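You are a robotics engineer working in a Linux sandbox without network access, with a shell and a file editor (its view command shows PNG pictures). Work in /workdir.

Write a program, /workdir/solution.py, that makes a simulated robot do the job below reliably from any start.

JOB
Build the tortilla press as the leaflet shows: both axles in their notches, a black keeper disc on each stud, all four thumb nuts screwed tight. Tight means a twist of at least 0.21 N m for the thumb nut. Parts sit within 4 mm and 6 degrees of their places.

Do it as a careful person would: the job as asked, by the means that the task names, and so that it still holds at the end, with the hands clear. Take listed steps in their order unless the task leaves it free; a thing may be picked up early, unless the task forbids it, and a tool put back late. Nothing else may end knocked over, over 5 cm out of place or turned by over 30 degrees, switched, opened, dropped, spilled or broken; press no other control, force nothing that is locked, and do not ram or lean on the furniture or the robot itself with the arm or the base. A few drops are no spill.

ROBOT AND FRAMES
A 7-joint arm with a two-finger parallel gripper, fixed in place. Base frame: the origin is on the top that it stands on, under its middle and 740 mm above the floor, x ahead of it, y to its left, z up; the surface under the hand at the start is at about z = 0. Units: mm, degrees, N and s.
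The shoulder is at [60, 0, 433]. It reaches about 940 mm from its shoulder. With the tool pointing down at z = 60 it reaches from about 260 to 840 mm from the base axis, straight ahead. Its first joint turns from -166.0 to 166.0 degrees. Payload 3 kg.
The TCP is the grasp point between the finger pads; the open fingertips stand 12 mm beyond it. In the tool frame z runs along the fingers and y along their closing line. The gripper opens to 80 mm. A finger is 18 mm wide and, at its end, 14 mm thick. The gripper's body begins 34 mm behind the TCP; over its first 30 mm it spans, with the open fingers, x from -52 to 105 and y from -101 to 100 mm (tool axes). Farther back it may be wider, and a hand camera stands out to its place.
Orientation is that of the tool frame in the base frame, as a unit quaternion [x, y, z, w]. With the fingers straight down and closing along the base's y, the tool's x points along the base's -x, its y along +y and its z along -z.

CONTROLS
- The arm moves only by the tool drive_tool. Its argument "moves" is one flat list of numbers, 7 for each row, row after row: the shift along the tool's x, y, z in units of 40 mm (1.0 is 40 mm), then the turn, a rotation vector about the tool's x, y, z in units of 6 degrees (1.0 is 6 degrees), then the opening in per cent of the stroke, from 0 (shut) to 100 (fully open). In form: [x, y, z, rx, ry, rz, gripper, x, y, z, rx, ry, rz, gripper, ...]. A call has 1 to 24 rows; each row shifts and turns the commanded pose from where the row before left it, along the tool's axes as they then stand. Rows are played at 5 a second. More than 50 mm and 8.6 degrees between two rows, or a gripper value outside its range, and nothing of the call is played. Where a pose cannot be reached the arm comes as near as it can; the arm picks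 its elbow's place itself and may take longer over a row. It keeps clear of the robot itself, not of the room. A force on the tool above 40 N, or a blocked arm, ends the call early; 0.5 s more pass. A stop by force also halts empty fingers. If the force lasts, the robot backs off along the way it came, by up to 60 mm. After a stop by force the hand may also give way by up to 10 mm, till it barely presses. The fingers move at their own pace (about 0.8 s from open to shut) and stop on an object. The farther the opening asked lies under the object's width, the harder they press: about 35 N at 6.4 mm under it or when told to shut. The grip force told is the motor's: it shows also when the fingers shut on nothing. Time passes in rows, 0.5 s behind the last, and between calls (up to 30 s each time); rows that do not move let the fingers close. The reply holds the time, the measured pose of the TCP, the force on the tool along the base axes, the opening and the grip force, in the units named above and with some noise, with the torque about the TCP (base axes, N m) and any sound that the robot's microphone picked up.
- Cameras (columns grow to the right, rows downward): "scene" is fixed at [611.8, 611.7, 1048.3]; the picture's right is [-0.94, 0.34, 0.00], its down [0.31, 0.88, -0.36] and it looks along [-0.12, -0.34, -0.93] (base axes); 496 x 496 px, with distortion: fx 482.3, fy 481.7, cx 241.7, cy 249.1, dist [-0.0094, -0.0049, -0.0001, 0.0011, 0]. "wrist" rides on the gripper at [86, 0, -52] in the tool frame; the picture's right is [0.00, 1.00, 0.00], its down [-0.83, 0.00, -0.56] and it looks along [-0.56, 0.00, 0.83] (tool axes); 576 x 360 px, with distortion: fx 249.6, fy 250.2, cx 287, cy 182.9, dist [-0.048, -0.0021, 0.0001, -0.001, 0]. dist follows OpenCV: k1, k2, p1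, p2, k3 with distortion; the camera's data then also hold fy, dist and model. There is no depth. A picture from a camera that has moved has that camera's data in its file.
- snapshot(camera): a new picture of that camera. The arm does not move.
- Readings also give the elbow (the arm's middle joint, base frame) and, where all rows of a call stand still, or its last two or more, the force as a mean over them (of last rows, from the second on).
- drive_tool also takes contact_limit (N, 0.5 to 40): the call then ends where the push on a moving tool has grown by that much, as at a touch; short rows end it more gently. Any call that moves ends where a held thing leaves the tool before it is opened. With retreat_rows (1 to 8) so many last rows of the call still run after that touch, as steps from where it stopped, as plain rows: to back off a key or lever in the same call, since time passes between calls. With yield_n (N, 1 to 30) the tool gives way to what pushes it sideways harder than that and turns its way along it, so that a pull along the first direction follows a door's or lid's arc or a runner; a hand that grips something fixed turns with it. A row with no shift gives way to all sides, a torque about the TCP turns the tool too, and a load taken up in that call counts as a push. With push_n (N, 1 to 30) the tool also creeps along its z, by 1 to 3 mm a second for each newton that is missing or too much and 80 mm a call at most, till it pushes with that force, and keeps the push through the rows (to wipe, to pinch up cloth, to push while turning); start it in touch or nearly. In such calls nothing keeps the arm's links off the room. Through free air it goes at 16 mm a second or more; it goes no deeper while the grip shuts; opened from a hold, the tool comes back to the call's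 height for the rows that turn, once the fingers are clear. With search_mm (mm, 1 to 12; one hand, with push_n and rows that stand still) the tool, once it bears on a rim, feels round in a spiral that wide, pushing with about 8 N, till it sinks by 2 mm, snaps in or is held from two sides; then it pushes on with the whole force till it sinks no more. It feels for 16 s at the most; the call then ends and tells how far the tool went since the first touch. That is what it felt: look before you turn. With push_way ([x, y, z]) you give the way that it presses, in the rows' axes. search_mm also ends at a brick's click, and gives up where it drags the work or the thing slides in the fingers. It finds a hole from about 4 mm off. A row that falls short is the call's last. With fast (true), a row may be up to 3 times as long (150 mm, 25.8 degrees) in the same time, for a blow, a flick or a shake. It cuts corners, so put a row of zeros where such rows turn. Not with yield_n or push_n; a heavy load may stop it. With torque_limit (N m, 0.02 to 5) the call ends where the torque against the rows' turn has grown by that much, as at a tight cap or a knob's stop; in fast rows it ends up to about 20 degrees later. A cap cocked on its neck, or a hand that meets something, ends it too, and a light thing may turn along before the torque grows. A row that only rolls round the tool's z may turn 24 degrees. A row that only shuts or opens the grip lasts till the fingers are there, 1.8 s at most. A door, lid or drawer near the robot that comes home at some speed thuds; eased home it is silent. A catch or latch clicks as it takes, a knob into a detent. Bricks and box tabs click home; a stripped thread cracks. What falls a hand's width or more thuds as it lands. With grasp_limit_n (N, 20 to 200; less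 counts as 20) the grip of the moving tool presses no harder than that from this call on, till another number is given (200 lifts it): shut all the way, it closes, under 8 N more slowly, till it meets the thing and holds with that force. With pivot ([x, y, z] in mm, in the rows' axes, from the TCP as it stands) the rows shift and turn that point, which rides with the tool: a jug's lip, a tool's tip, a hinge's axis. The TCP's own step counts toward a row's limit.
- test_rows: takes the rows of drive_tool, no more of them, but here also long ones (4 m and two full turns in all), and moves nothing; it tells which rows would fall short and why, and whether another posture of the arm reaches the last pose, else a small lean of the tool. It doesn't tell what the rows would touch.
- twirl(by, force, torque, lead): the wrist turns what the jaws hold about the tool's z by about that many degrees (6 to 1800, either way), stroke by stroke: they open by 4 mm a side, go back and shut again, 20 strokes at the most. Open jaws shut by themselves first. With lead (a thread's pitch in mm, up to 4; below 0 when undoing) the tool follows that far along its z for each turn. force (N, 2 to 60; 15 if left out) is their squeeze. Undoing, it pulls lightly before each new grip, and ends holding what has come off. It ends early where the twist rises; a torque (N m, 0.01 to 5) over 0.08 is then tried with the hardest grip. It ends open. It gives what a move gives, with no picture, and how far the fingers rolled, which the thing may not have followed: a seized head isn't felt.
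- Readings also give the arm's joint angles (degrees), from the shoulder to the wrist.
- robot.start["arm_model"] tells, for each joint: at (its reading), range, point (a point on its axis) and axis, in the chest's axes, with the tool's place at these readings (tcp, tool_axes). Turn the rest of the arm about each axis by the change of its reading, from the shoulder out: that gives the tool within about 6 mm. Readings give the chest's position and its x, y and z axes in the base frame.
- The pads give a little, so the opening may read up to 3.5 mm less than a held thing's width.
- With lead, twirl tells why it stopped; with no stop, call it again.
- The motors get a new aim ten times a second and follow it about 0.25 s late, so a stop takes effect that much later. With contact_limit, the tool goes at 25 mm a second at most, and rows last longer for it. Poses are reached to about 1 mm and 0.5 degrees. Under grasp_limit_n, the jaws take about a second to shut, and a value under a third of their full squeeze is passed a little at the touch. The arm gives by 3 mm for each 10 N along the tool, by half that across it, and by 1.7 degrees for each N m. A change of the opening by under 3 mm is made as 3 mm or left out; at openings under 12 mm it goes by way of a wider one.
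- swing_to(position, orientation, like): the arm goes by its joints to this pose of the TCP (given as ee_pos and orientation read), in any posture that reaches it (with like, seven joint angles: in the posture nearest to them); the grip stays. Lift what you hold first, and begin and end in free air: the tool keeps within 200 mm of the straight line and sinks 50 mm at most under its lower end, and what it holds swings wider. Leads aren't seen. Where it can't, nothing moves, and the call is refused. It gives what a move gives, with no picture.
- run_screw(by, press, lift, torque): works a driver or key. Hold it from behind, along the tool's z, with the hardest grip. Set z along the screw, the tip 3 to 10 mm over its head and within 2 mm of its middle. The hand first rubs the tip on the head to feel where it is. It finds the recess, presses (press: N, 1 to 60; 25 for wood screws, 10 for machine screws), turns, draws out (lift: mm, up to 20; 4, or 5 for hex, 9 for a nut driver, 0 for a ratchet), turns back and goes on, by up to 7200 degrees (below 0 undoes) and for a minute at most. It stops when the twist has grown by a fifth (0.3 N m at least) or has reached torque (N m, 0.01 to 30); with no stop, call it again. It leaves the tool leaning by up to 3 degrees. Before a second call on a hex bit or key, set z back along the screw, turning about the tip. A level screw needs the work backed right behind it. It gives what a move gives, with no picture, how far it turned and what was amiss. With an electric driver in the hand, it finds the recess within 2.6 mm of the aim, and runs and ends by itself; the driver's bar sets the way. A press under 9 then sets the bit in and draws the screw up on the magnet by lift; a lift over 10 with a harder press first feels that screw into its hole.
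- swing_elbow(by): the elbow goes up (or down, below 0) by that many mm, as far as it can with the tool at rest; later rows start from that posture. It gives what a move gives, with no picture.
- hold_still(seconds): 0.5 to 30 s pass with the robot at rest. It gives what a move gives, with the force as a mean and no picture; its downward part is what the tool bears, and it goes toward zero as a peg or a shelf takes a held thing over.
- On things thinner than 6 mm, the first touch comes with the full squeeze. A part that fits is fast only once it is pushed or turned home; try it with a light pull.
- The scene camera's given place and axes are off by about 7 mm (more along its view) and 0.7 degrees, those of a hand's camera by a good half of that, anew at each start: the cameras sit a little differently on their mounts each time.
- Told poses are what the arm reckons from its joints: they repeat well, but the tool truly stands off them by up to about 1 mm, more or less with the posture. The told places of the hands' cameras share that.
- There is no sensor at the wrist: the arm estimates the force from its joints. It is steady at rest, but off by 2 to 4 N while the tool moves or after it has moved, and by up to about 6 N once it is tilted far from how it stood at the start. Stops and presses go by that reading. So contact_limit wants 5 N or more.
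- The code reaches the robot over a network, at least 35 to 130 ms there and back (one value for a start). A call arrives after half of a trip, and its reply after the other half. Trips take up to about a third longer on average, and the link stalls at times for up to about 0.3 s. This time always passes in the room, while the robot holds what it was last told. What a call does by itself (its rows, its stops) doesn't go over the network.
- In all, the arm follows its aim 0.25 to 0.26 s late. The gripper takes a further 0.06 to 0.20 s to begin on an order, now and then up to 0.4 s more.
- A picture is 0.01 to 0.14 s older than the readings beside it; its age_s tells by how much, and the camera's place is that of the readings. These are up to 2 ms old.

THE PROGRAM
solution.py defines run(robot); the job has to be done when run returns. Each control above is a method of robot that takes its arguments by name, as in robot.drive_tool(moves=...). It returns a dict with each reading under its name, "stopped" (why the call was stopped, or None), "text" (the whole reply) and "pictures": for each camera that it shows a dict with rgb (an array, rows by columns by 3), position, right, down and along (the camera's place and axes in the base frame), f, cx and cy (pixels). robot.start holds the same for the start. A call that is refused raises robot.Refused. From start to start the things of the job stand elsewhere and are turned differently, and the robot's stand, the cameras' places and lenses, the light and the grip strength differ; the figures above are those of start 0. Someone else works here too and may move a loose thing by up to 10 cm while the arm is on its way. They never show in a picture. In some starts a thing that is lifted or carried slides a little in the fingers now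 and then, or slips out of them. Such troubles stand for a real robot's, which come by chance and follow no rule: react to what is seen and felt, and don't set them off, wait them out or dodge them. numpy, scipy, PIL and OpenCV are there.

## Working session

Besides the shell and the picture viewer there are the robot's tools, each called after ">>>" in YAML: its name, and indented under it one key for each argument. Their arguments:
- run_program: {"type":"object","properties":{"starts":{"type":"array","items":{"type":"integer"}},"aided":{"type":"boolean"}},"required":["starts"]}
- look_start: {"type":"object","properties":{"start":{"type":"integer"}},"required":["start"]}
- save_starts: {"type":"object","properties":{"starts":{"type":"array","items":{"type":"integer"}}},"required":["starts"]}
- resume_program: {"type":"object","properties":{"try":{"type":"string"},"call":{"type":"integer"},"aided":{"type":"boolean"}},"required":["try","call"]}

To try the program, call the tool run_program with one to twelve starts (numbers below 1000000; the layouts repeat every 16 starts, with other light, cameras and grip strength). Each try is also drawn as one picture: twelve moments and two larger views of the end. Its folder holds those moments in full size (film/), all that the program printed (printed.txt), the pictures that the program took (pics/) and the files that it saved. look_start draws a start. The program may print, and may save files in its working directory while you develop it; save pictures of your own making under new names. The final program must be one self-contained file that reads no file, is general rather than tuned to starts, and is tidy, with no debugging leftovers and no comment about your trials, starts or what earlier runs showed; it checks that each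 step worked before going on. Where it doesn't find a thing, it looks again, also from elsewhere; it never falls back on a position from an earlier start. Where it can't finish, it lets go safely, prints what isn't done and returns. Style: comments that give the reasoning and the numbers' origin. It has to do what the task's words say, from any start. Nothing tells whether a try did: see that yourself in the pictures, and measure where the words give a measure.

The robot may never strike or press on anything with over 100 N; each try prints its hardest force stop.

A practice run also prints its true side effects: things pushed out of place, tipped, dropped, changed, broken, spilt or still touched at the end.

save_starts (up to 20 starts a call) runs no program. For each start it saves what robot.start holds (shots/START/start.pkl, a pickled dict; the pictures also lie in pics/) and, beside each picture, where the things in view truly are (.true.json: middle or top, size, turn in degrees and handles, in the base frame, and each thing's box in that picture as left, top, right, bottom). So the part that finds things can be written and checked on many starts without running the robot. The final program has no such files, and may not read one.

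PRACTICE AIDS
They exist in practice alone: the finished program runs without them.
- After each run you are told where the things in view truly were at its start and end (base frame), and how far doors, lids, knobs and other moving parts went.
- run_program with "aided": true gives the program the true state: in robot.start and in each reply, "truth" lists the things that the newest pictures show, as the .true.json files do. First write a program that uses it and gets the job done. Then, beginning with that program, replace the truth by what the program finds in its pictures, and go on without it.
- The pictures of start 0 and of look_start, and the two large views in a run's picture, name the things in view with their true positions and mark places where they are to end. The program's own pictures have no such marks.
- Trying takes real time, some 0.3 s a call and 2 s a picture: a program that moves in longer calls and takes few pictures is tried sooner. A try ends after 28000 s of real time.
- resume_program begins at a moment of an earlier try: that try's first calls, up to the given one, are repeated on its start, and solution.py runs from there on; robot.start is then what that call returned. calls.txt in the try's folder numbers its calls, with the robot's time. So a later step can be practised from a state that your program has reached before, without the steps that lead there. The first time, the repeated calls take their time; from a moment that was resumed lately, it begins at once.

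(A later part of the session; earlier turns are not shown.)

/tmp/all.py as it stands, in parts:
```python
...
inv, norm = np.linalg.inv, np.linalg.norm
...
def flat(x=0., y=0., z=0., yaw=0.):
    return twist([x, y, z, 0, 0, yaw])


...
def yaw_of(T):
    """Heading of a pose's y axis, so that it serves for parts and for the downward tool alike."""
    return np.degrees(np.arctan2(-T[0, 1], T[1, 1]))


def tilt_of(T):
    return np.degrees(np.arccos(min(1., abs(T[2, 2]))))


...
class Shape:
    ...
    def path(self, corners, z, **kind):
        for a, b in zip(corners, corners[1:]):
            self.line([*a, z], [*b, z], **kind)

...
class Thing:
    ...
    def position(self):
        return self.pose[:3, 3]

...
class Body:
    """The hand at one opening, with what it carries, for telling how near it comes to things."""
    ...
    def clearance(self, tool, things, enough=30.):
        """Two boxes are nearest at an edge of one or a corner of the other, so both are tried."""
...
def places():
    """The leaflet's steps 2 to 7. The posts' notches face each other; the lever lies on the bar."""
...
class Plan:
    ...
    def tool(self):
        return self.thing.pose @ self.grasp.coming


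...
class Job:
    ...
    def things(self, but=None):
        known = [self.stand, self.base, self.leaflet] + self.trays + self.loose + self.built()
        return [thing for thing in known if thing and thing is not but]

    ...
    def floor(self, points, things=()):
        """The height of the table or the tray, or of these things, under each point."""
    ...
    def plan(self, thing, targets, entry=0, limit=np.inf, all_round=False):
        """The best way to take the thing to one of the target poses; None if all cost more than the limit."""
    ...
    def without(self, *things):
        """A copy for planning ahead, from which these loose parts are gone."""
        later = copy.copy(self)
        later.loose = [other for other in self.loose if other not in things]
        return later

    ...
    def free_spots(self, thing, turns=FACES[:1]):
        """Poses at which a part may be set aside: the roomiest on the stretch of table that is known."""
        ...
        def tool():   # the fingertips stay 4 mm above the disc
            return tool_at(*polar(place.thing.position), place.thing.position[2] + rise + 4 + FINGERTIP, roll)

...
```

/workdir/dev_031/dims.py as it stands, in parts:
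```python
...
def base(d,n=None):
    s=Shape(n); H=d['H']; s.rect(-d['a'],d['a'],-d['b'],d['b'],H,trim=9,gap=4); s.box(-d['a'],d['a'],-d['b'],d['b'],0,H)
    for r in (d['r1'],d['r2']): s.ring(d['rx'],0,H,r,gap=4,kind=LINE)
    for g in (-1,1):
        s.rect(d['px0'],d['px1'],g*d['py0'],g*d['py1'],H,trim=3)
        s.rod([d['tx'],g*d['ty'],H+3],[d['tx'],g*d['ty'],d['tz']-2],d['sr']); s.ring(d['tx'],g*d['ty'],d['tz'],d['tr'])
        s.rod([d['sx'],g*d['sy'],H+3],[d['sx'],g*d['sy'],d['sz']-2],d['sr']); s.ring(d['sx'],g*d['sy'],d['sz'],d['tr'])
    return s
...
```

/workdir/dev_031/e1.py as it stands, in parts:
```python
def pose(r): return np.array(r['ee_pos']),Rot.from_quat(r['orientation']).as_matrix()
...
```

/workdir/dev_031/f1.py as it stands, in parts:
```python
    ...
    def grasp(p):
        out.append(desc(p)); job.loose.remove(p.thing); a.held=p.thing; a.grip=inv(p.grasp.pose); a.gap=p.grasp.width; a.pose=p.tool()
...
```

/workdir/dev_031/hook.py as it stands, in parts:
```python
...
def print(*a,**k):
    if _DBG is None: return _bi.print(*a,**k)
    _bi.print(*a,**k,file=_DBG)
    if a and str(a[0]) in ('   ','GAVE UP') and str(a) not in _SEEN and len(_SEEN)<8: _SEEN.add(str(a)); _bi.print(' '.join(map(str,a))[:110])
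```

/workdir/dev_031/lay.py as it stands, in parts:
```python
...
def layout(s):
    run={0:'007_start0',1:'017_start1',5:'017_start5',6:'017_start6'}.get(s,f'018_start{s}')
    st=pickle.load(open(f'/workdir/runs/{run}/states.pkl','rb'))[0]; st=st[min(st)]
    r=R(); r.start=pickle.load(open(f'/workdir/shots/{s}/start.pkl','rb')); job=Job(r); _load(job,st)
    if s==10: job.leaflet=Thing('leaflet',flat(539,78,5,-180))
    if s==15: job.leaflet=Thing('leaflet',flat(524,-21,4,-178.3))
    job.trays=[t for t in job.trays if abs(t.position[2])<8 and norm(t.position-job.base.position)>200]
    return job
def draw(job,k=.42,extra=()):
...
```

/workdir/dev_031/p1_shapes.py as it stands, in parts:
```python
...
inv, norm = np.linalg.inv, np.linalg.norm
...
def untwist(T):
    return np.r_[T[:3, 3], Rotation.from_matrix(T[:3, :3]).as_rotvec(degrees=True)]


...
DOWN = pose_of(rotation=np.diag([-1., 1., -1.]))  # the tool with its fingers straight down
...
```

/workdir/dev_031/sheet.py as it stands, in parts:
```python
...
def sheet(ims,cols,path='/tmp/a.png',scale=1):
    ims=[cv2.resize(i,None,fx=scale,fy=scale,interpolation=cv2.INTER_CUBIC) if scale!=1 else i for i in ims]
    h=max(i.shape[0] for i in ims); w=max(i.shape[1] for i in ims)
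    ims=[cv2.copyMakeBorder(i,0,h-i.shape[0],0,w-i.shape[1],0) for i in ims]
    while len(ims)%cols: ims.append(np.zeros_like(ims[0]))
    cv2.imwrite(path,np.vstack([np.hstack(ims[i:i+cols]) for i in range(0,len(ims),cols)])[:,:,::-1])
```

```bash
cd /workdir; cat dev/lay.py dev/hook.py | head -120; cat runs/031_start92/pics/030_wrist.json; python3 - <<'E'
import json,glob,os,numpy as np
calls=[l.split() for l in open('/workdir/runs/031_start92/calls.txt')]
prev=0
for c in calls:
    n=int(c[0]); t=float(c[1])
    if 760<t<1500:
        f=f'/workdir/runs/031_start92/pics/{n:03d}_wrist.json'
        s=''
        if os.path.exists(f):
            j=json.load(open(f)); p=np.array(j['position']); r,d,a=map(np.array,(j['right'],j['down'],j['along']))
            x=-.83*d-.56*a; z=-.56*d+.83*a
            s=str((p-86*x+52*z).round().tolist())+' z'+str(z.round(2).tolist())
        if s or c[3]!='drive_tool': print(n,t,c[3],s)
E
```

```text
from common import *
exec(open('/workdir/dev/hook.py').read().split("def _dump")[1].join(['def _dump','']).split('def _mark')[0])
class R: pass
def layout(s):
    run={0:'007_start0',1:'017_start1',5:'017_start5',6:'017_start6'}.get(s,f'018_start{s}')
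    st=pickle.load(open(f'/workdir/runs/{run}/states.pkl','rb'))[0]; st=st[min(st)]
    r=R(); r.start=pickle.load(open(f'/workdir/shots/{s}/start.pkl','rb')); job=Job(r); _load(job,st)
    if s==10: job.leaflet=Thing('leaflet',flat(539,78,5,-180))
    if s==15: job.leaflet=Thing('leaflet',flat(524,-21,4,-178.3))
    job.trays=[t for t in job.trays if abs(t.position[2])<8 and norm(t.position-job.base.position)>200]
    return job
def draw(job,k=.42,extra=()):
    im=np.full((int(760*k),int(1200*k),3),255,np.uint8)
    T=inv(flat(*job.trays[0].position[:2],0,0)); a=polar(job.base.position)[1]
    rot=0 if a>0 else (45 if a>-40 else 90)
    f=lambda p:((apply(flat(yaw=rot),p)[...,:2]*[1,-1]+[130,640])*k).round().astype(np.int32)
    for t in job.things()+list(extra):
        c={'tray':(200,200,200),'stand':(150,150,255),'leaflet':(150,220,150),'base':(230,170,90),'plate':(230,140,0),'yoke':(120,60,20),'post':(120,60,20),'lever':(220,0,0),'disc':(0,0,0),'nut':(200,180,0)}[t.kind]
        for b in t.corners(): cv2.polylines(im,[cv2.convexHull(f(b))],True,c,1)
    for r in (230,782): cv2.circle(im,tuple(f(SHOULDER).tolist()),int(r*k),(255,0,255),1)
    return im
if __name__=='__main__':
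    ims=[]
    for s in range(16):
        job=layout(s); im=draw(job); cv2.putText(im,str(s),(5,20),0,.7,(0,0,0),2); ims.append(im)
        tr=truth(s); err=[]
        for t in job.loose+[job.base]:
            o=min((o for o in tr if o.kind==t.kind),key=lambda o:norm(o.position-t.position))
            d=t.position-o.position; a=0 if t.shape.drum else wrap(yaw_of(t.pose)-yaw_of(o.pose))
            if t.kind=='yoke': a=wrap(2*a)/2
            if norm(d[:2])>2.5 or abs(d[2])>2.5 or abs(a)>2.5: err.append((t.kind,d.round(1).tolist(),round(a),round(t.score,2)))
        print(s,len(job.loose),err)
    sheet(ims,3)
import pickle as _pk, time as _tm
class _Rec:
    def __init__(s,robot): s._r=robot; s.start=dict(robot.start,**_MODEL); _fill(s,robot); s.Refused=robot.Refused; s.log=[('start',{},robot.start)]; s.n=_N0; s.states={}
    def __getattr__(s,name):
        f=getattr(s._r,name)
        def g(**k):
            try: r=f(**k)
            except s.Refused as e:
                s.log.append((name,k,e.args)); raise
            s.n+=1; q=dict(r)
            if q.get('pictures'): q['pictures']={c:dict(p,rgb=cv2.imencode('.png',p['rgb'])[1]) for c,p in q['pictures'].items()}
            s.log.append((name,k,q))
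            if r.get('stopped') and not s.__dict__.get('quiet'): print(f'   [{s.n}] {name} stopped:',r['stopped'][:90])
            return r
        return g
    def save(s): _pk.dump(s.log,open('log.pkl','wb')); _pk.dump((s.states,s.start['arm_model'],s.start['chest position']),open('states.pkl','wb'))
np.set_printoptions(suppress=True,precision=1,linewidth=160)
def _dump(job):
    f=lambda t: None if t is None else (t.kind,t.pose.tolist(),t.score)
    a=job.arm
    return dict(base=f(job.base),leaflet=f(job.leaflet),trays=[f(t) for t in job.trays],loose=[f(t) for t in job.loose],built=[f(p.thing) for p in job.places],
        mount=a.mount.tolist(),bias=np.median(a.biases,0).tolist(),opening=a.opening,held=f(a.held),grip=None if a.grip is None else a.grip.tolist(),squared=None if a.squared is None else a.squared.tolist(),drops=a.drops,palette={k:np.vstack(v)[::max(1,len(np.vstack(v))//150)].round().astype(int).tolist() for k,v in job.palette.items() if v},flags=[(float(p.rise),bool(p.sits),bool(p.done)) for p in job.places])
def _load(job,d):
    f=lambda t: None if t is None else Thing(t[0],np.array(t[1]),t[2])
    job.base,job.leaflet,job.trays,job.loose=f(d['base']),f(d['leaflet']),[f(t) for t in d['trays']],[f(t) for t in d['loose']]
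    for p,t in zip(job.places,d['built']): p.thing=f(t)
    a=job.arm; a.biases=[np.array(d.get('bias',[-.7,0,0]))]*9; a.note(a.reply); a.mount=np.array(d['mount']); a.opening=d['opening']; a.held=f(d['held']); a.grip=None if d['grip'] is None else np.array(d['grip'])
    a.squared=np.array(d['squared']) if d.get('squared') else a.grip; a.drops=d.get('drops',0); job.palette.update({k:[np.float32(v)] for k,v in d.get('palette',{}).items()})
    for p,f in zip(job.places,d.get('flags',[])): p.rise,p.sits,p.done=f
    job.cleared=bool(job.built())
def _mark(job):
    r=job.robot; r.states[r.n]=_dump(job); print(f'[{r.n}]',end=' ')

def _fill(s,robot):
    if _STATE:
        if 'ee_pos' not in s.start: s.start.update(robot.hold_still(seconds=.5))
        if not s.start.get('pictures',{}).get('wrist'): s.start['pictures']=robot.snapshot(camera='wrist')['pictures']
import builtins as _bi
_SEEN=set()
_DBG=open('debug.txt','w',buffering=1) if '_STATE' in globals() else None
def print(*a,**k):
    if _DBG is None: return _bi.print(*a,**k)
    _bi.print(*a,**k,file=_DBG)
    if a and str(a[0]) in ('   ','GAVE UP') and str(a) not in _SEEN and len(_SEEN)<8: _SEEN.add(str(a)); _bi.print(' '.join(map(str,a))[:110])
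{"position": [541.4, 361.1, 256.2], "right": [0.6022, -0.7984, -0.0002], "down": [-0.7277, -0.549, 0.4113], "along": [-0.3284, -0.2475, -0.9115], "f": 249.6, "cx": 287.0, "cy": 182.9, "fy": 250.2, "dist": [-0.048, -0.0021, 0.0001, -0.001, 0], "model": "radial", "age_s": 0.027}343 792.7 twirl 
344 794.0 drive_tool [131.0, 331.0, 39.0] z[0.0, 0.0, -1.0]
347 796.3 snapshot 
349 802.2 snapshot [130.0, 331.0, 48.0] z[0.0, -0.0, -1.0]
351 805.5 snapshot 
352 807.5 drive_tool [595.0, 400.0, 123.0] z[0.01, -0.01, -1.0]
355 810.6 snapshot 
356 814.9 drive_tool [596.0, 399.0, 105.0] z[0.01, -0.01, -1.0]
358 815.8 snapshot 
359 817.8 drive_tool [596.0, 400.0, 105.0] z[0.01, 0.0, -1.0]
361 818.7 snapshot 
364 821.3 drive_tool [596.0, 398.0, 105.0] z[-0.0, -0.0, -1.0]
367 822.9 snapshot 
370 832.8 drive_tool [596.0, 400.0, 139.0] z[0.0, 0.0, -1.0]
374 837.9 snapshot 
379 908.2 twirl 
381 970.6 twirl 
383 1006.3 twirl 
387 1010.2 snapshot 
389 1016.8 snapshot [597.0, 399.0, 163.0] z[-0.01, -0.0, -1.0]
391 1020.1 snapshot [282.0, 408.0, 98.0] z[-0.0, 0.0, -1.0]
393 1022.9 drive_tool [282.0, 409.0, 39.0] z[0.01, -0.0, -1.0]
396 1025.9 snapshot 
397 1027.5 drive_tool [282.0, 409.0, 47.0] z[0.01, -0.0, -1.0]
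398 1028.6 hold_still 
400 1032.1 drive_tool [599.0, 266.0, 121.0] z[-0.0, 0.01, -1.0]
401 1032.2 snapshot 
403 1036.9 snapshot [599.0, 267.0, 104.0] z[-0.0, 0.01, -1.0]
405 1041.7 swing_to 
407 1045.8 snapshot 
409 1059.5 drive_tool [598.0, 266.0, 105.0] z[0.0, 0.0, -1.0]
410 1059.6 snapshot 
412 1064.0 snapshot 
414 1072.7 snapshot 
416 1075.1 snapshot 
417 1077.8 drive_tool [600.0, 269.0, 139.0] z[-0.0, -0.0, -1.0]
418 1077.9 snapshot 
421 1085.9 snapshot 
424 1094.1 snapshot 
426 1099.5 swing_to 
428 1102.8 snapshot 
430 1107.2 swing_to 
432 1115.4 drive_tool [600.0, 267.0, 162.0] z[0.03, 0.01, -1.0]
433 1115.5 snapshot 
434 1117.8 drive_tool [97.0, 520.0, 95.0] z[-0.0, 0.0, -1.0]
435 1119.4 swing_to 
436 1124.9 drive_tool [100.0, 520.0, 35.0] z[0.0, 0.01, -1.0]
438 1127.5 snapshot 
441 1134.3 snapshot 
442 1136.6 drive_tool [99.0, 520.0, 43.0] z[-0.0, -0.0, -1.0]
443 1138.2 swing_to 
446 1145.9 snapshot 
447 1148.2 drive_tool [97.0, 471.0, 210.0] z[0.0, 0.05, -1.0]
448 1148.3 snapshot 
449 1151.7 drive_tool [160.0, 547.0, 210.0] z[-0.11, -0.05, -0.99]
450 1151.8 snapshot 
452 1154.2 snapshot 
453 1156.4 drive_tool [99.0, 573.0, 210.0] z[0.0, -0.06, -1.0]
454 1156.5 snapshot 
456 1159.7 snapshot [96.0, 486.0, 200.0] z[0.0, 0.01, -1.0]
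458 1161.8 snapshot [134.0, 524.0, 200.0] z[-0.0, -0.01, -1.0]
460 1164.2 snapshot [162.0, 451.0, 200.0] z[-0.0, 0.0, -1.0]
462 1166.1 snapshot [14.0, 447.0, 199.0] z[0.0, 0.0, -1.0]
465 1173.3 snapshot [169.0, 315.0, 200.0] z[-0.0, 0.01, -1.0]
467 1184.7 swing_to 
468 1187.7 drive_tool [8.0, 356.0, 199.0] z[0.0, -0.01, -1.0]
469 1187.8 snapshot 
471 1195.9 snapshot [313.0, 459.0, 200.0] z[-0.0, 0.0, -1.0]
473 1203.6 snapshot 
475 1213.3 snapshot [310.0, 301.0, 200.0] z[-0.0, 0.0, -1.0]
478 1218.7 snapshot 
480 1223.2 snapshot [250.0, 272.0, 200.0] z[-0.01, -0.0, -1.0]
482 1227.8 swing_to 
484 1232.6 snapshot 
485 1243.2 drive_tool [469.0, 465.0, 201.0] z[0.0, 0.0, -1.0]
487 1245.2 snapshot 
488 1249.5 drive_tool [366.0, 186.0, 200.0] z[-0.01, 0.0, -1.0]
489 1249.6 snapshot 
491 1257.9 snapshot 
494 1265.2 snapshot [465.0, 310.0, 200.0] z[-0.0, 0.0, -1.0]
496 1273.0 drive_tool [463.0, 158.0, 201.0] z[0.0, 0.01, -1.0]
497 1273.1 snapshot 
498 1275.2 drive_tool [624.0, 471.0, 199.0] z[0.0, 0.0, -1.0]
499 1275.3 snapshot 
500 1280.8 drive_tool [622.0, 317.0, 201.0] z[0.01, -0.0, -1.0]
502 1282.0 snapshot [623.0, 165.0, 200.0] z[0.0, 0.0, -1.0]
504 1285.8 swing_to [720.0, 438.0, 199.0] z[0.0, 0.0, -1.0]
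506 1293.4 drive_tool [782.0, 322.0, 200.0] z[0.0, -0.0, -1.0]
507 1293.5 snapshot 
508 1295.8 drive_tool [782.0, 169.0, 200.0] z[0.01, 0.0, -1.0]
509 1295.9 snapshot 
510 1301.4 drive_tool [847.0, 155.0, 200.0] z[-0.0, 0.0, -1.0]
512 1302.7 snapshot 
513 1308.2 drive_tool [207.0, 486.0, 198.0] z[-0.0, 0.0, -1.0]
515 1309.5 snapshot 
517 1311.9 snapshot [44.0, 490.0, 200.0] z[-0.0, 0.0, -1.0]
519 1314.2 snapshot [207.0, 320.0, 201.0] z[-0.0, -0.0, -1.0]
521 1317.8 snapshot 
522 1320.0 drive_tool [45.0, 332.0, 199.0] z[-0.0, 0.0, -1.0]
523 1320.1 snapshot 
524 1322.4 drive_tool [-192.0, 451.0, 77.0] z[0.65, 0.0, -0.76]
525 1322.5 snapshot 
527 1325.8 snapshot [-103.0, 398.0, 211.0] z[-0.05, 0.08, -1.0]
529 1328.1 snapshot [-100.0, 495.0, 210.0] z[-0.04, -0.05, -1.0]
531 1330.4 snapshot 
533 1332.4 snapshot [-144.0, 468.0, 210.0] z[-0.08, 0.11, -0.99]
536 1341.0 snapshot [-121.0, 419.0, 201.0] z[-0.0, 0.01, -1.0]
538 1351.1 swing_to [-105.0, 470.0, 200.0] z[-0.0, -0.01, -1.0]
540 1354.2 snapshot [13.0, 448.0, 200.0] z[-0.0, 0.01, -1.0]
542 1363.9 snapshot 
543 1365.2 drive_tool [8.0, 356.0, 200.0] z[0.0, -0.01, -1.0]
545 1368.9 snapshot 
547 1373.4 snapshot [163.0, 450.0, 201.0] z[-0.0, 0.0, -1.0]
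549 1377.5 swing_to [169.0, 315.0, 200.0] z[0.0, 0.01, -1.0]
551 1382.0 snapshot 
552 1392.6 drive_tool [252.0, 271.0, 201.0] z[-0.01, -0.01, -1.0]
554 1394.7 snapshot 
556 1399.0 snapshot 
557 1407.5 drive_tool [314.0, 457.0, 200.0] z[0.0, 0.0, -1.0]
558 1407.7 snapshot 
559 1413.2 drive_tool [311.0, 302.0, 201.0] z[0.0, 0.0, -1.0]
561 1415.0 snapshot 
562 1420.5 drive_tool [366.0, 186.0, 200.0] z[-0.0, -0.0, -1.0]
564 1422.8 snapshot 
565 1424.9 drive_tool [468.0, 465.0, 201.0] z[0.0, 0.01, -1.0]
566 1425.0 snapshot 
567 1427.4 drive_tool [466.0, 309.0, 201.0] z[0.01, 0.0, -1.0]
568 1429.1 swing_to 
569 1434.5 drive_tool [463.0, 159.0, 200.0] z[0.01, 0.0, -1.0]
571 1436.6 snapshot [622.0, 472.0, 199.0] z[-0.0, 0.0, -1.0]
573 1440.8 swing_to [623.0, 317.0, 200.0] z[0.01, 0.0, -1.0]
575 1448.6 drive_tool [623.0, 164.0, 200.0] z[-0.0, -0.0, -1.0]
576 1448.7 snapshot 
577 1451.0 drive_tool [721.0, 438.0, 200.0] z[0.0, 0.0, -1.0]
578 1451.1 snapshot 
579 1456.6 drive_tool [781.0, 323.0, 201.0] z[0.0, 0.0, -1.0]
581 1457.8 snapshot [781.0, 170.0, 201.0] z[0.0, 0.0, -1.0]
583 1464.7 drive_tool [847.0, 154.0, 200.0] z[0.0, -0.0, -1.0]
584 1464.7 snapshot 
586 1467.1 snapshot 
587 1469.4 drive_tool [44.0, 492.0, 200.0] z[-0.0, 0.0, -1.0]
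588 1469.5 snapshot 
590 1473.1 snapshot 
591 1475.3 drive_tool [45.0, 332.0, 201.0] z[-0.0, -0.0, -1.0]
592 1475.4 snapshot 
593 1477.7 drive_tool [-192.0, 447.0, 77.0] z[0.65, 0.01, -0.76]
594 1477.8 snapshot 
596 1480.9 snapshot [-133.0, 444.0, 211.0] z[0.08, -0.14, -0.99]
598 1483.1 snapshot [-132.0, 450.0, 210.0] z[0.11, 0.12, -0.99]
600 1485.5 snapshot 
602 1487.4 snapshot [-168.0, 495.0, 210.0] z[0.05, -0.07, -1.0]
605 1496.1 snapshot [-121.0, 415.0, 200.0] z[-0.0, 0.0, -1.0]
```

```bash
cd /workdir/dev; cat > pp.py <<'E'
import json,glob,os,sys,numpy as np
name,a,b=sys.argv[1],int(sys.argv[2]),int(sys.argv[3])
for f in sorted(glob.glob(f'/workdir/runs/{name}/pics/*_wrist.json'),key=lambda f:int(os.path.basename(f).split('_')[0])):
    n=int(os.path.basename(f).split('_')[0])
    if a<=n<=b:
        j=json.load(open(f)); p=np.array(j['position']); r,d,al=map(np.array,(j['right'],j['down'],j['along']))
        x=-.83*d-.56*al; z=-.56*d+.83*al
        print(n,(p-86*x+52*z).round().astype(int).tolist(),z.round(2).tolist(),end=' | ')
E
python3 pp.py 031_start92 585 1100; echo; sed -n 386,400p /workdir/runs/031_start92/calls.txt; cat sheet.py; grep -n "def sheet" -A14 common.py
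```

```text
587 [44, 492, 200] [-0.0, 0.0, -1.0] | 591 [45, 332, 201] [-0.0, -0.0, -1.0] | 593 [-192, 447, 77] [0.65, 0.01, -0.76] | 596 [-133, 444, 211] [0.08, -0.14, -0.99] | 598 [-132, 450, 210] [0.11, 0.12, -0.99] | 602 [-168, 495, 210] [0.05, -0.07, -1.0] | 605 [-121, 415, 200] [-0.0, 0.0, -1.0] | 607 [-105, 466, 201] [-0.0, 0.0, -1.0] | 609 [14, 447, 200] [-0.0, 0.0, -1.0] | 613 [8, 356, 200] [0.0, -0.0, -1.0] | 616 [162, 451, 200] [0.0, -0.0, -1.0] | 618 [170, 315, 200] [0.0, 0.01, -1.0] | 623 [252, 272, 200] [-0.01, -0.0, -1.0] | 628 [314, 457, 200] [-0.0, -0.0, -1.0] | 630 [310, 301, 201] [0.0, 0.01, -1.0] | 633 [367, 186, 201] [-0.01, -0.0, -1.0] | 636 [468, 464, 199] [0.0, -0.0, -1.0] | 638 [466, 310, 200] [-0.0, 0.0, -1.0] | 640 [463, 158, 201] [0.01, 0.0, -1.0] | 642 [624, 472, 199] [0.0, 0.0, -1.0] | 644 [622, 317, 201] [0.0, -0.0, -1.0] | 646 [622, 164, 200] [0.0, 0.01, -1.0] | 648 [721, 437, 199] [0.0, -0.0, -1.0] | 650 [781, 323, 200] [0.0, 0.01, -1.0] | 652 [782, 169, 202] [0.01, -0.0, -1.0] | 654 [848, 154, 200] [-0.0, 0.0, -1.0] | 658 [44, 494, 197] [-0.0, -0.01, -1.0] | 660 [47, 333, 200] [0.0, 0.0, -1.0] | 700 [-160, 486, 94] [0.15, -0.28, -0.95] | 703 [-134, 459, 211] [0.05, -0.13, -0.99] | 705 [-125, 475, 209] [0.08, 0.07, -1.0] | 708 [-150, 498, 211] [-0.0, 0.02, -1.0] | 713 [-121, 433, 200] [0.0, 0.0, -1.0] | 715 [-107, 484, 200] [-0.0, -0.0, -1.0] | 717 [14, 448, 200] [-0.0, 0.01, -1.0] | 720 [9, 356, 200] [0.0, -0.01, -1.0] | 723 [162, 451, 201] [-0.0, 0.0, -1.0] | 725 [170, 315, 200] [0.0, 0.01, -1.0] | 728 [251, 272, 200] [-0.0, -0.0, -1.0] | 731 [313, 458, 200] [0.01, 0.0, -1.0] | 733 [311, 301, 200] [-0.0, 0.0, -1.0] | 738 [366, 186, 200] [-0.0, 0.0, -1.0] | 744 [468, 464, 200] [-0.0, 0.0, -1.0] | 746 [466, 310, 201] [0.0, -0.0, -1.0] | 748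 [464, 158, 199] [0.0, 0.01, -1.0] | 750 [624, 471, 199] [-0.0, -0.0, -1.0] | 752 [622, 317, 200] [0.01, 0.0, -1.0] | 754 [623, 165, 201] [-0.0, 0.0, -1.0] | 756 [720, 438, 199] [-0.0, -0.0, -1.0] | 758 [781, 323, 201] [0.0, 0.01, -1.0] | 760 [782, 169, 200] [0.0, 0.0, -1.0] | 762 [847, 154, 201] [0.0, -0.0, -1.0] | 765 [44, 493, 200] [-0.0, 0.0, -1.0] | 769 [46, 331, 202] [-0.0, -0.0, -1.0] | 771 [-177, 480, 92] [0.38, -0.17, -0.91] | 774 [-113, 428, 211] [-0.01, 0.03, -1.0] | 776 [-102, 500, 210] [-0.02, -0.03, -1.0] | 778 [-153, 491, 210] [-0.03, 0.03, -1.0] | 781 [-121, 433, 200] [-0.01, 0.0, -1.0] | 784 [-106, 485, 201] [-0.0, -0.0, -1.0] | 786 [13, 448, 200] [0.0, 0.01, -1.0] | 789 [8, 357, 201] [0.0, -0.01, -1.0] | 792 [163, 451, 200] [-0.0, 0.0, -1.0] | 794 [170, 315, 200] [0.0, 0.0, -1.0] | 797 [251, 272, 201] [0.0, -0.0, -1.0] | 800 [313, 457, 200] [-0.0, 0.0, -1.0] | 804 [311, 301, 200] [0.0, 0.0, -1.0] | 807 [366, 187, 200] [-0.0, 0.0, -1.0] | 810 [466, 465, 199] [-0.0, 0.0, -1.0] | 812 [465, 309, 201] [0.0, -0.0, -1.0] | 814 [463, 158, 200] [0.0, 0.0, -1.0] | 818 [624, 470, 199] [0.0, -0.0, -1.0] | 820 [623, 317, 200] [0.01, -0.0, -1.0] | 822 [622, 165, 200] [0.0, 0.01, -1.0] | 824 [720, 438, 199] [0.0, 0.0, -1.0] | 826 [781, 323, 201] [0.0, 0.0, -1.0] | 828 [782, 169, 200] [0.0, -0.0, -1.0] | 830 [847, 155, 200] [0.0, 0.0, -1.0] | 834 [45, 494, 202] [-0.0, -0.0, -1.0] | 838 [47, 332, 201] [0.0, -0.0, -1.0] | 840 [-194, 446, 77] [0.65, -0.0, -0.77] | 843 [-109, 375, 209] [-0.05, 0.14, -0.99] | 847 [-82, 508, 210] [-0.12, -0.13, -0.99] | 851 [-172, 491, 210] [0.05, -0.06, -1.0] | 854 [-121, 415, 201] [-0.0, 0.0, -1.0] | 856 [-108, 466, 200] [0.0, -0.0, -1.0] | 858 [13, 448, 200] [-0.0, 0.01, -1.0] | 861 [8, 357, 200] [0.0, -0.0, -1.0] | 864 [163, 452, 200] [0.0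, 0.0, -1.0] | 866 [170, 315, 201] [0.0, 0.0, -1.0] | 870 [251, 272, 201] [-0.0, -0.01, -1.0] | 875 [314, 457, 200] [-0.0, -0.0, -1.0] | 877 [310, 301, 200] [0.01, 0.0, -1.0] | 880 [366, 186, 201] [-0.01, -0.0, -1.0] | 883 [467, 465, 200] [0.0, 0.0, -1.0] | 885 [465, 310, 201] [0.0, 0.0, -1.0] | 887 [463, 158, 201] [0.0, 0.0, -1.0] | 889 [623, 472, 199] [0.0, -0.0, -1.0] | 891 [623, 317, 200] [0.01, 0.0, -1.0] | 893 [622, 164, 200] [0.0, 0.0, -1.0] | 895 [721, 438, 199] [-0.0, 0.0, -1.0] | 897 [781, 322, 201] [0.01, 0.0, -1.0] | 899 [781, 169, 201] [-0.0, 0.0, -1.0] | 901 [847, 155, 201] [0.01, -0.0, -1.0] | 904 [43, 492, 199] [-0.0, -0.01, -1.0] | 908 [46, 331, 200] [-0.01, 0.0, -1.0] | 910 [-184, 466, 85] [0.51, 0.02, -0.86] | 913 [-107, 400, 210] [-0.05, 0.13, -0.99] | 915 [-98, 512, 210] [-0.05, -0.06, -1.0] | 919 [-168, 516, 210] [0.05, -0.06, -1.0] | 923 [-121, 436, 201] [-0.01, -0.0, -1.0] | 925 [-106, 488, 200] [-0.0, 0.0, -1.0] | 927 [14, 447, 200] [-0.0, 0.01, -1.0] | 930 [7, 356, 200] [0.0, -0.0, -1.0] | 933 [163, 451, 200] [-0.0, -0.0, -1.0] | 935 [169, 315, 200] [0.0, 0.01, -1.0] | 940 [252, 271, 201] [-0.01, -0.0, -1.0] | 945 [313, 457, 200] [0.0, -0.0, -1.0] | 947 [311, 301, 199] [0.0, 0.01, -1.0] | 950 [367, 188, 201] [-0.01, -0.0, -1.0] | 953 [466, 465, 200] [0.01, 0.01, -1.0] | 955 [466, 310, 201] [0.0, -0.0, -1.0] | 957 [464, 159, 200] [0.0, 0.0, -1.0] | 959 [623, 471, 201] [0.01, -0.0, -1.0] | 961 [623, 317, 200] [0.0, 0.0, -1.0] | 963 [622, 165, 200] [-0.0, 0.0, -1.0] | 965 [722, 438, 199] [0.0, 0.0, -1.0] | 967 [781, 322, 201] [0.0, 0.0, -1.0] | 969 [782, 169, 201] [0.01, 0.0, -1.0] | 971 [847, 155, 200] [0.0, 0.0, -1.0] | 974 [44, 493, 201] [-0.01, -0.0, -1.0] | 979 [46, 332, 201] [-0.01, -0.0, -1.0] | 981 [-206, 466, 71] [0.77, -0.02, -0.64] | 984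 [-110, 391, 210] [-0.05, 0.15, -0.99] | 989 [-84, 527, 209] [-0.11, -0.13, -0.99] | 991 [-168, 535, 211] [0.07, -0.14, -0.99] | 994 [-123, 433, 200] [-0.0, 0.01, -1.0] | 996 [-106, 485, 200] [-0.0, -0.01, -1.0] | 998 [13, 447, 200] [0.0, 0.01, -1.0] | 1001 [8, 357, 200] [-0.0, -0.01, -1.0] | 1004 [162, 451, 201] [-0.0, 0.0, -1.0] | 1006 [170, 315, 201] [0.01, -0.0, -1.0] | 1011 [252, 272, 201] [-0.0, -0.0, -1.0] | 1016 [314, 456, 200] [0.0, -0.0, -1.0] | 1018 [311, 302, 200] [-0.0, 0.0, -1.0] | 1021 [366, 186, 200] [-0.0, -0.0, -1.0] | 1025 [467, 465, 201] [-0.0, 0.0, -1.0] | 1027 [466, 310, 200] [0.0, 0.0, -1.0] | 1029 [463, 158, 200] [0.0, -0.0, -1.0] | 1031 [624, 472, 200] [0.0, 0.0, -1.0] | 1033 [623, 317, 200] [0.01, 0.0, -1.0] | 1035 [622, 164, 200] [-0.0, -0.0, -1.0] | 1037 [721, 437, 201] [0.0, 0.0, -1.0] | 1039 [781, 323, 201] [0.01, 0.01, -1.0] | 1041 [781, 169, 201] [0.0, 0.0, -1.0] | 1043 [847, 155, 200] [-0.0, -0.01, -1.0] | 1046 [44, 492, 197] [-0.0, -0.0, -1.0] | 1050 [149, 666, 90] [0.06, -0.5, -0.87] | 
386 1010.1 s drive_tool
387 1010.2 s snapshot
388 1016.7 s drive_tool
389 1016.8 s snapshot
390 1020.0 s drive_tool
391 1020.1 s snapshot
392 1020.9 s drive_tool
393 1022.9 s drive_tool
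394 1024.1 s drive_tool
395 1025.9 s drive_tool
396 1025.9 s snapshot
397 1027.5 s drive_tool
398 1028.6 s hold_still
399 1030.3 s drive_tool
400 1032.1 s drive_tool
import cv2,numpy as np
def sheet(ims,cols,path='/tmp/a.png',scale=1):
    ims=[cv2.resize(i,None,fx=scale,fy=scale,interpolation=cv2.INTER_CUBIC) if scale!=1 else i for i in ims]
    h=max(i.shape[0] for i in ims); w=max(i.shape[1] for i in ims)
    ims=[cv2.copyMakeBorder(i,0,h-i.shape[0],0,w-i.shape[1],0) for i in ims]
    while len(ims)%cols: ims.append(np.zeros_like(ims[0]))
    cv2.imwrite(path,np.vstack([np.hstack(ims[i:i+cols]) for i in range(0,len(ims),cols)])[:,:,::-1])
```

```bash
cd /workdir/dev; python3 - <<'E'
import cv2
from sheet import sheet
ims=[]
for n in (434,442,447,449,523,524):
    import os
    f=f'/workdir/runs/031_start92/pics/{n:03d}_wrist.png'
    if not os.path.exists(f): f=f'/workdir/runs/031_start92/pics/{n-1:03d}_wrist.png'
    im=cv2.imread(f)[:,:,::-1].copy(); cv2.putText(im,str(n),(5,20),0,.7,(255,0,255),2); ims.append(im)
sheet(ims,2)
E
```

```text
(no output)
```

View /tmp/a.png

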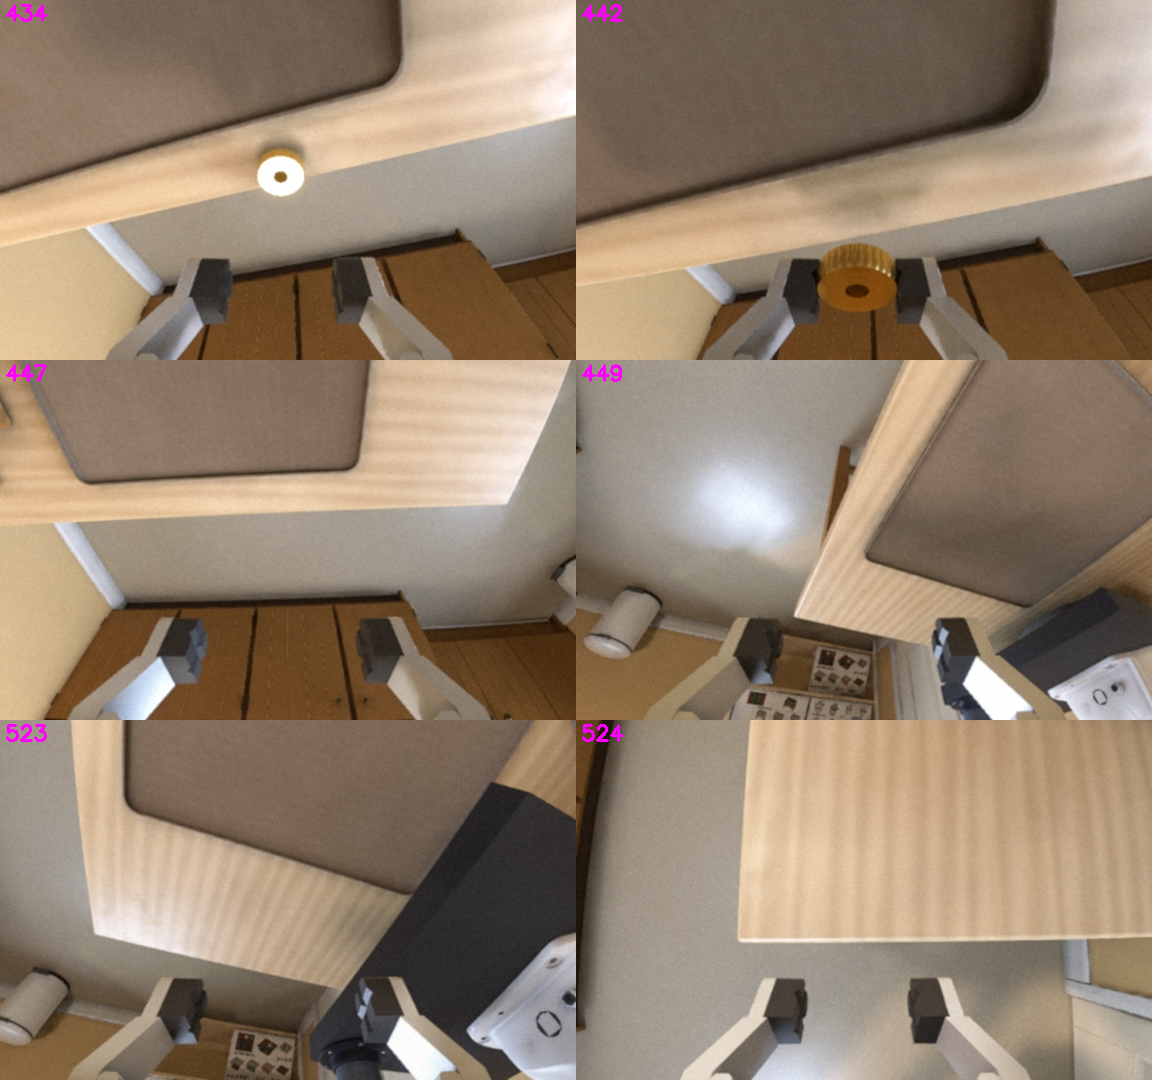

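```bash
cd /workdir/dev; export OMP_NUM_THREADS=1 OPENBLAS_NUM_THREADS=1; cat > a1.py <<'E'
from lay import *
_mark=lambda j:0
for s in map(int,sys.argv[1:]):
    job=layout(s)
    for t in job.loose:
        if tilt_of(t.pose)<5 or t.kind=='lever': t.pose=flat(*t.position[:2],job.floor(t.position[None])[0],yaw_of(t.pose))
    out=[]
    for thing in [t for t in job.loose if t.shape.drum]:
        res=[]
        spots=job.free_spots(thing)
        toward=(thing.position-job.base.position)*[1,1,0]; toward/=norm(toward)
        for d in (0,2,4,6):
            later=job.without(*(t for t in job.loose if not t.shape.drum))
            later.base=Thing('base',flat(*d*toward)@job.base.pose)
            later.places=places()
            for place in later.places[:5]: place.thing=Thing(place.kind,later.base.pose@place.poses[0])
            if thing.kind=='nut':
                for place in later.places[5:9]: place.thing=Thing(place.kind,later.base.pose@place.poses[0])
            p=later.plan(thing,spots); res.append(round(p.cost) if p else None)
            if d==0 and p and p.cost<8: break
        if len(res)>1:
            p=job.plan(thing,spots); q=p or job.plan(thing,spots,all_round=True)
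            out.append((thing.kind,thing.position[:2].round().astype(int).tolist(),res,'now',p and round(p.cost),q and round(q.cost)))
    print(s,out,flush=True)
E
(python a1.py 0 1 2 3 4 5 6 7 > /tmp/a1a.txt 2>&1 &); python a1.py 8 9 10 11 12 13 14 15; sleep 15; cat /tmp/a1a.txt
```

```text
8 []
9 [('disc', [344, 308], [11, 15, 23, 23], 'now', 1, 1), ('nut', [316, 421], [15, 15, 15, 15], 'now', 15, 15)]
10 [('disc', [229, 513], [9, 9, 9, 9], 'now', 9, 9), ('disc', [558, 246], [13, 15, 15, 15], 'now', 1, 1)]
11 [('disc', [407, 241], [None, None, None, None], 'now', 20, 20), ('nut', [526, 503], [10, 11, 11, 11], 'now', 0, 0), ('nut', [283, 229], [25, 25, 25, 25], 'now', 32, 32)]
12 [('disc', [387, 185], [12, 12, 12, 13], 'now', 21, 21)]
13 [('nut', [116, 457], [8, 8, 8, 8], 'now', 19, 19)]
14 []
15 [('nut', [359, 383], [12, 15, 20, 20], 'now', 12, 12)]
0 [('disc', [589, 125], [12, 14, 17, 18], 'now', 2, 2)]
1 []
2 [('nut', [376, 98], [9, 9, 9, 9], 'now', 9, 9)]
3 [('disc', [341, 440], [20, 20, 20, 20], 'now', 20, 20), ('nut', [150, 496], [12, 12, 12, 12], 'now', 11, 11)]
4 [('disc', [426, 180], [17, 19, 28, 48], 'now', 2, 2), ('nut', [340, 269], [50, None, None, None], 'now', None, None), ('nut', [193, 474], [9, 9, 9, 9], 'now', 9, 9)]
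5 []
6 [('nut', [194, 217], [24, 24, 24, 24], 'now', None, None)]
7 []
```

```bash
cd /workdir/dev; export OMP_NUM_THREADS=1 OPENBLAS_NUM_THREADS=1; cat > a2.py <<'E'
from lay import *
_mark=lambda j:0
job=layout(4)
for t in job.loose:
    if tilt_of(t.pose)<5 or t.kind=='lever': t.pose=flat(*t.position[:2],job.floor(t.position[None])[0],yaw_of(t.pose))
print([(t.kind,t.position.round().tolist(),round(yaw_of(t.pose))) for t in job.things()])
nut=min(job.loose,key=lambda t:norm(t.position-[340,269,0]))
spots=job.free_spots(nut)
def d(p): return p and (round(p.cost),untwist(p.grasp.pose@inv(DOWN)).round().tolist(),p.opening,round(Body(p.opening).clearance(p.tool(),[t for t in J.things(nut)]),1))
for o in sorted(job.loose,key=lambda t:norm(t.position-nut.position))[1:6]:
    J=job.without(o); print(o.kind,o.position.round(),d(J.plan(nut,spots)))
J=job.without(*[t for t in job.loose if t is not nut]); print('alone',d(J.plan(nut,spots)))
cv2.imwrite('/tmp/a.png',draw(job,1.)[:,:,::-1])
E
python a2.py; sed -n 1,140p p1_shapes.py | grep -n "def \|STUD\|BASE_TOP" | head -50
```

```text
[('stand', [0.0, 0.0, 0.0], 0), ('base', [484.0, 335.0, 0.0], -179), ('leaflet', [528.0, 33.0, 4.0], 179), ('tray', [789.0, 325.0, 0.0], 0), ('tray', [170.0, 325.0, 0.0], 0), ('plate', [791.0, 371.0, 4.0], 180), ('yoke', [789.0, 211.0, 4.0], 90), ('lever', [68.0, 331.0, 4.0], -90), ('post', [245.0, 203.0, 4.0], 128), ('post', [276.0, 105.0, 0.0], -44), ('disc', [275.0, 326.0, 4.0], 0), ('disc', [199.0, 368.0, 4.0], 0), ('disc', [191.0, 304.0, 4.0], 0), ('disc', [426.0, 180.0, 0.0], 0), ('nut', [340.0, 269.0, 0.0], 0), ('nut', [129.0, 331.0, 4.0], 0), ('nut', [246.0, 512.0, 0.0], 0), ('nut', [193.0, 474.0, 4.0], 0)]
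disc [275. 326.   4.] None
post [245. 203.   4.] (50, [0.0, 0.0, 25.0, -62.0, 0.0, 169.0], 40, np.float64(1.7))
disc [426. 180.   0.] None
disc [191. 304.   4.] None
disc [199. 368.   4.] None
alone (50, [0.0, 0.0, 25.0, -62.0, 0.0, 169.0], 40, np.float64(1.7))
26:def pose_of(position=(0, 0, 0), rotation=np.eye(3)):
32:def twist(v):
37:def untwist(T):
41:def flat(x=0., y=0., z=0., yaw=0.):
45:def apply(T, points):
49:def raised(T, dz):
53:def wrap(angle):
57:def yaw_of(T):
62:def tilt_of(T):
66:def heading(angle):
78:    def __init__(self):
91:    def add(self, point, tangent, groove=False, search=False, weight=1., radius=0.):
99:    def line(self, a, b, trim=2., gap=2., **kind):
106:    def path(self, corners, z, **kind):
110:    def rect(self, x0, x1, y0, y1, z, **kind):
113:    def ring(self, x, y, z, r, gap=1.2, **kind):
118:    def rod(self, a, b, r, **kind):
125:    def box(self, x0, x1, y0, y1, z0, z1):
129:    def block(self, x0, x1, y0, y1, z0, z1, r, foot=True, gap=3., trim=1.):
140:    def join(self, other, T):
```

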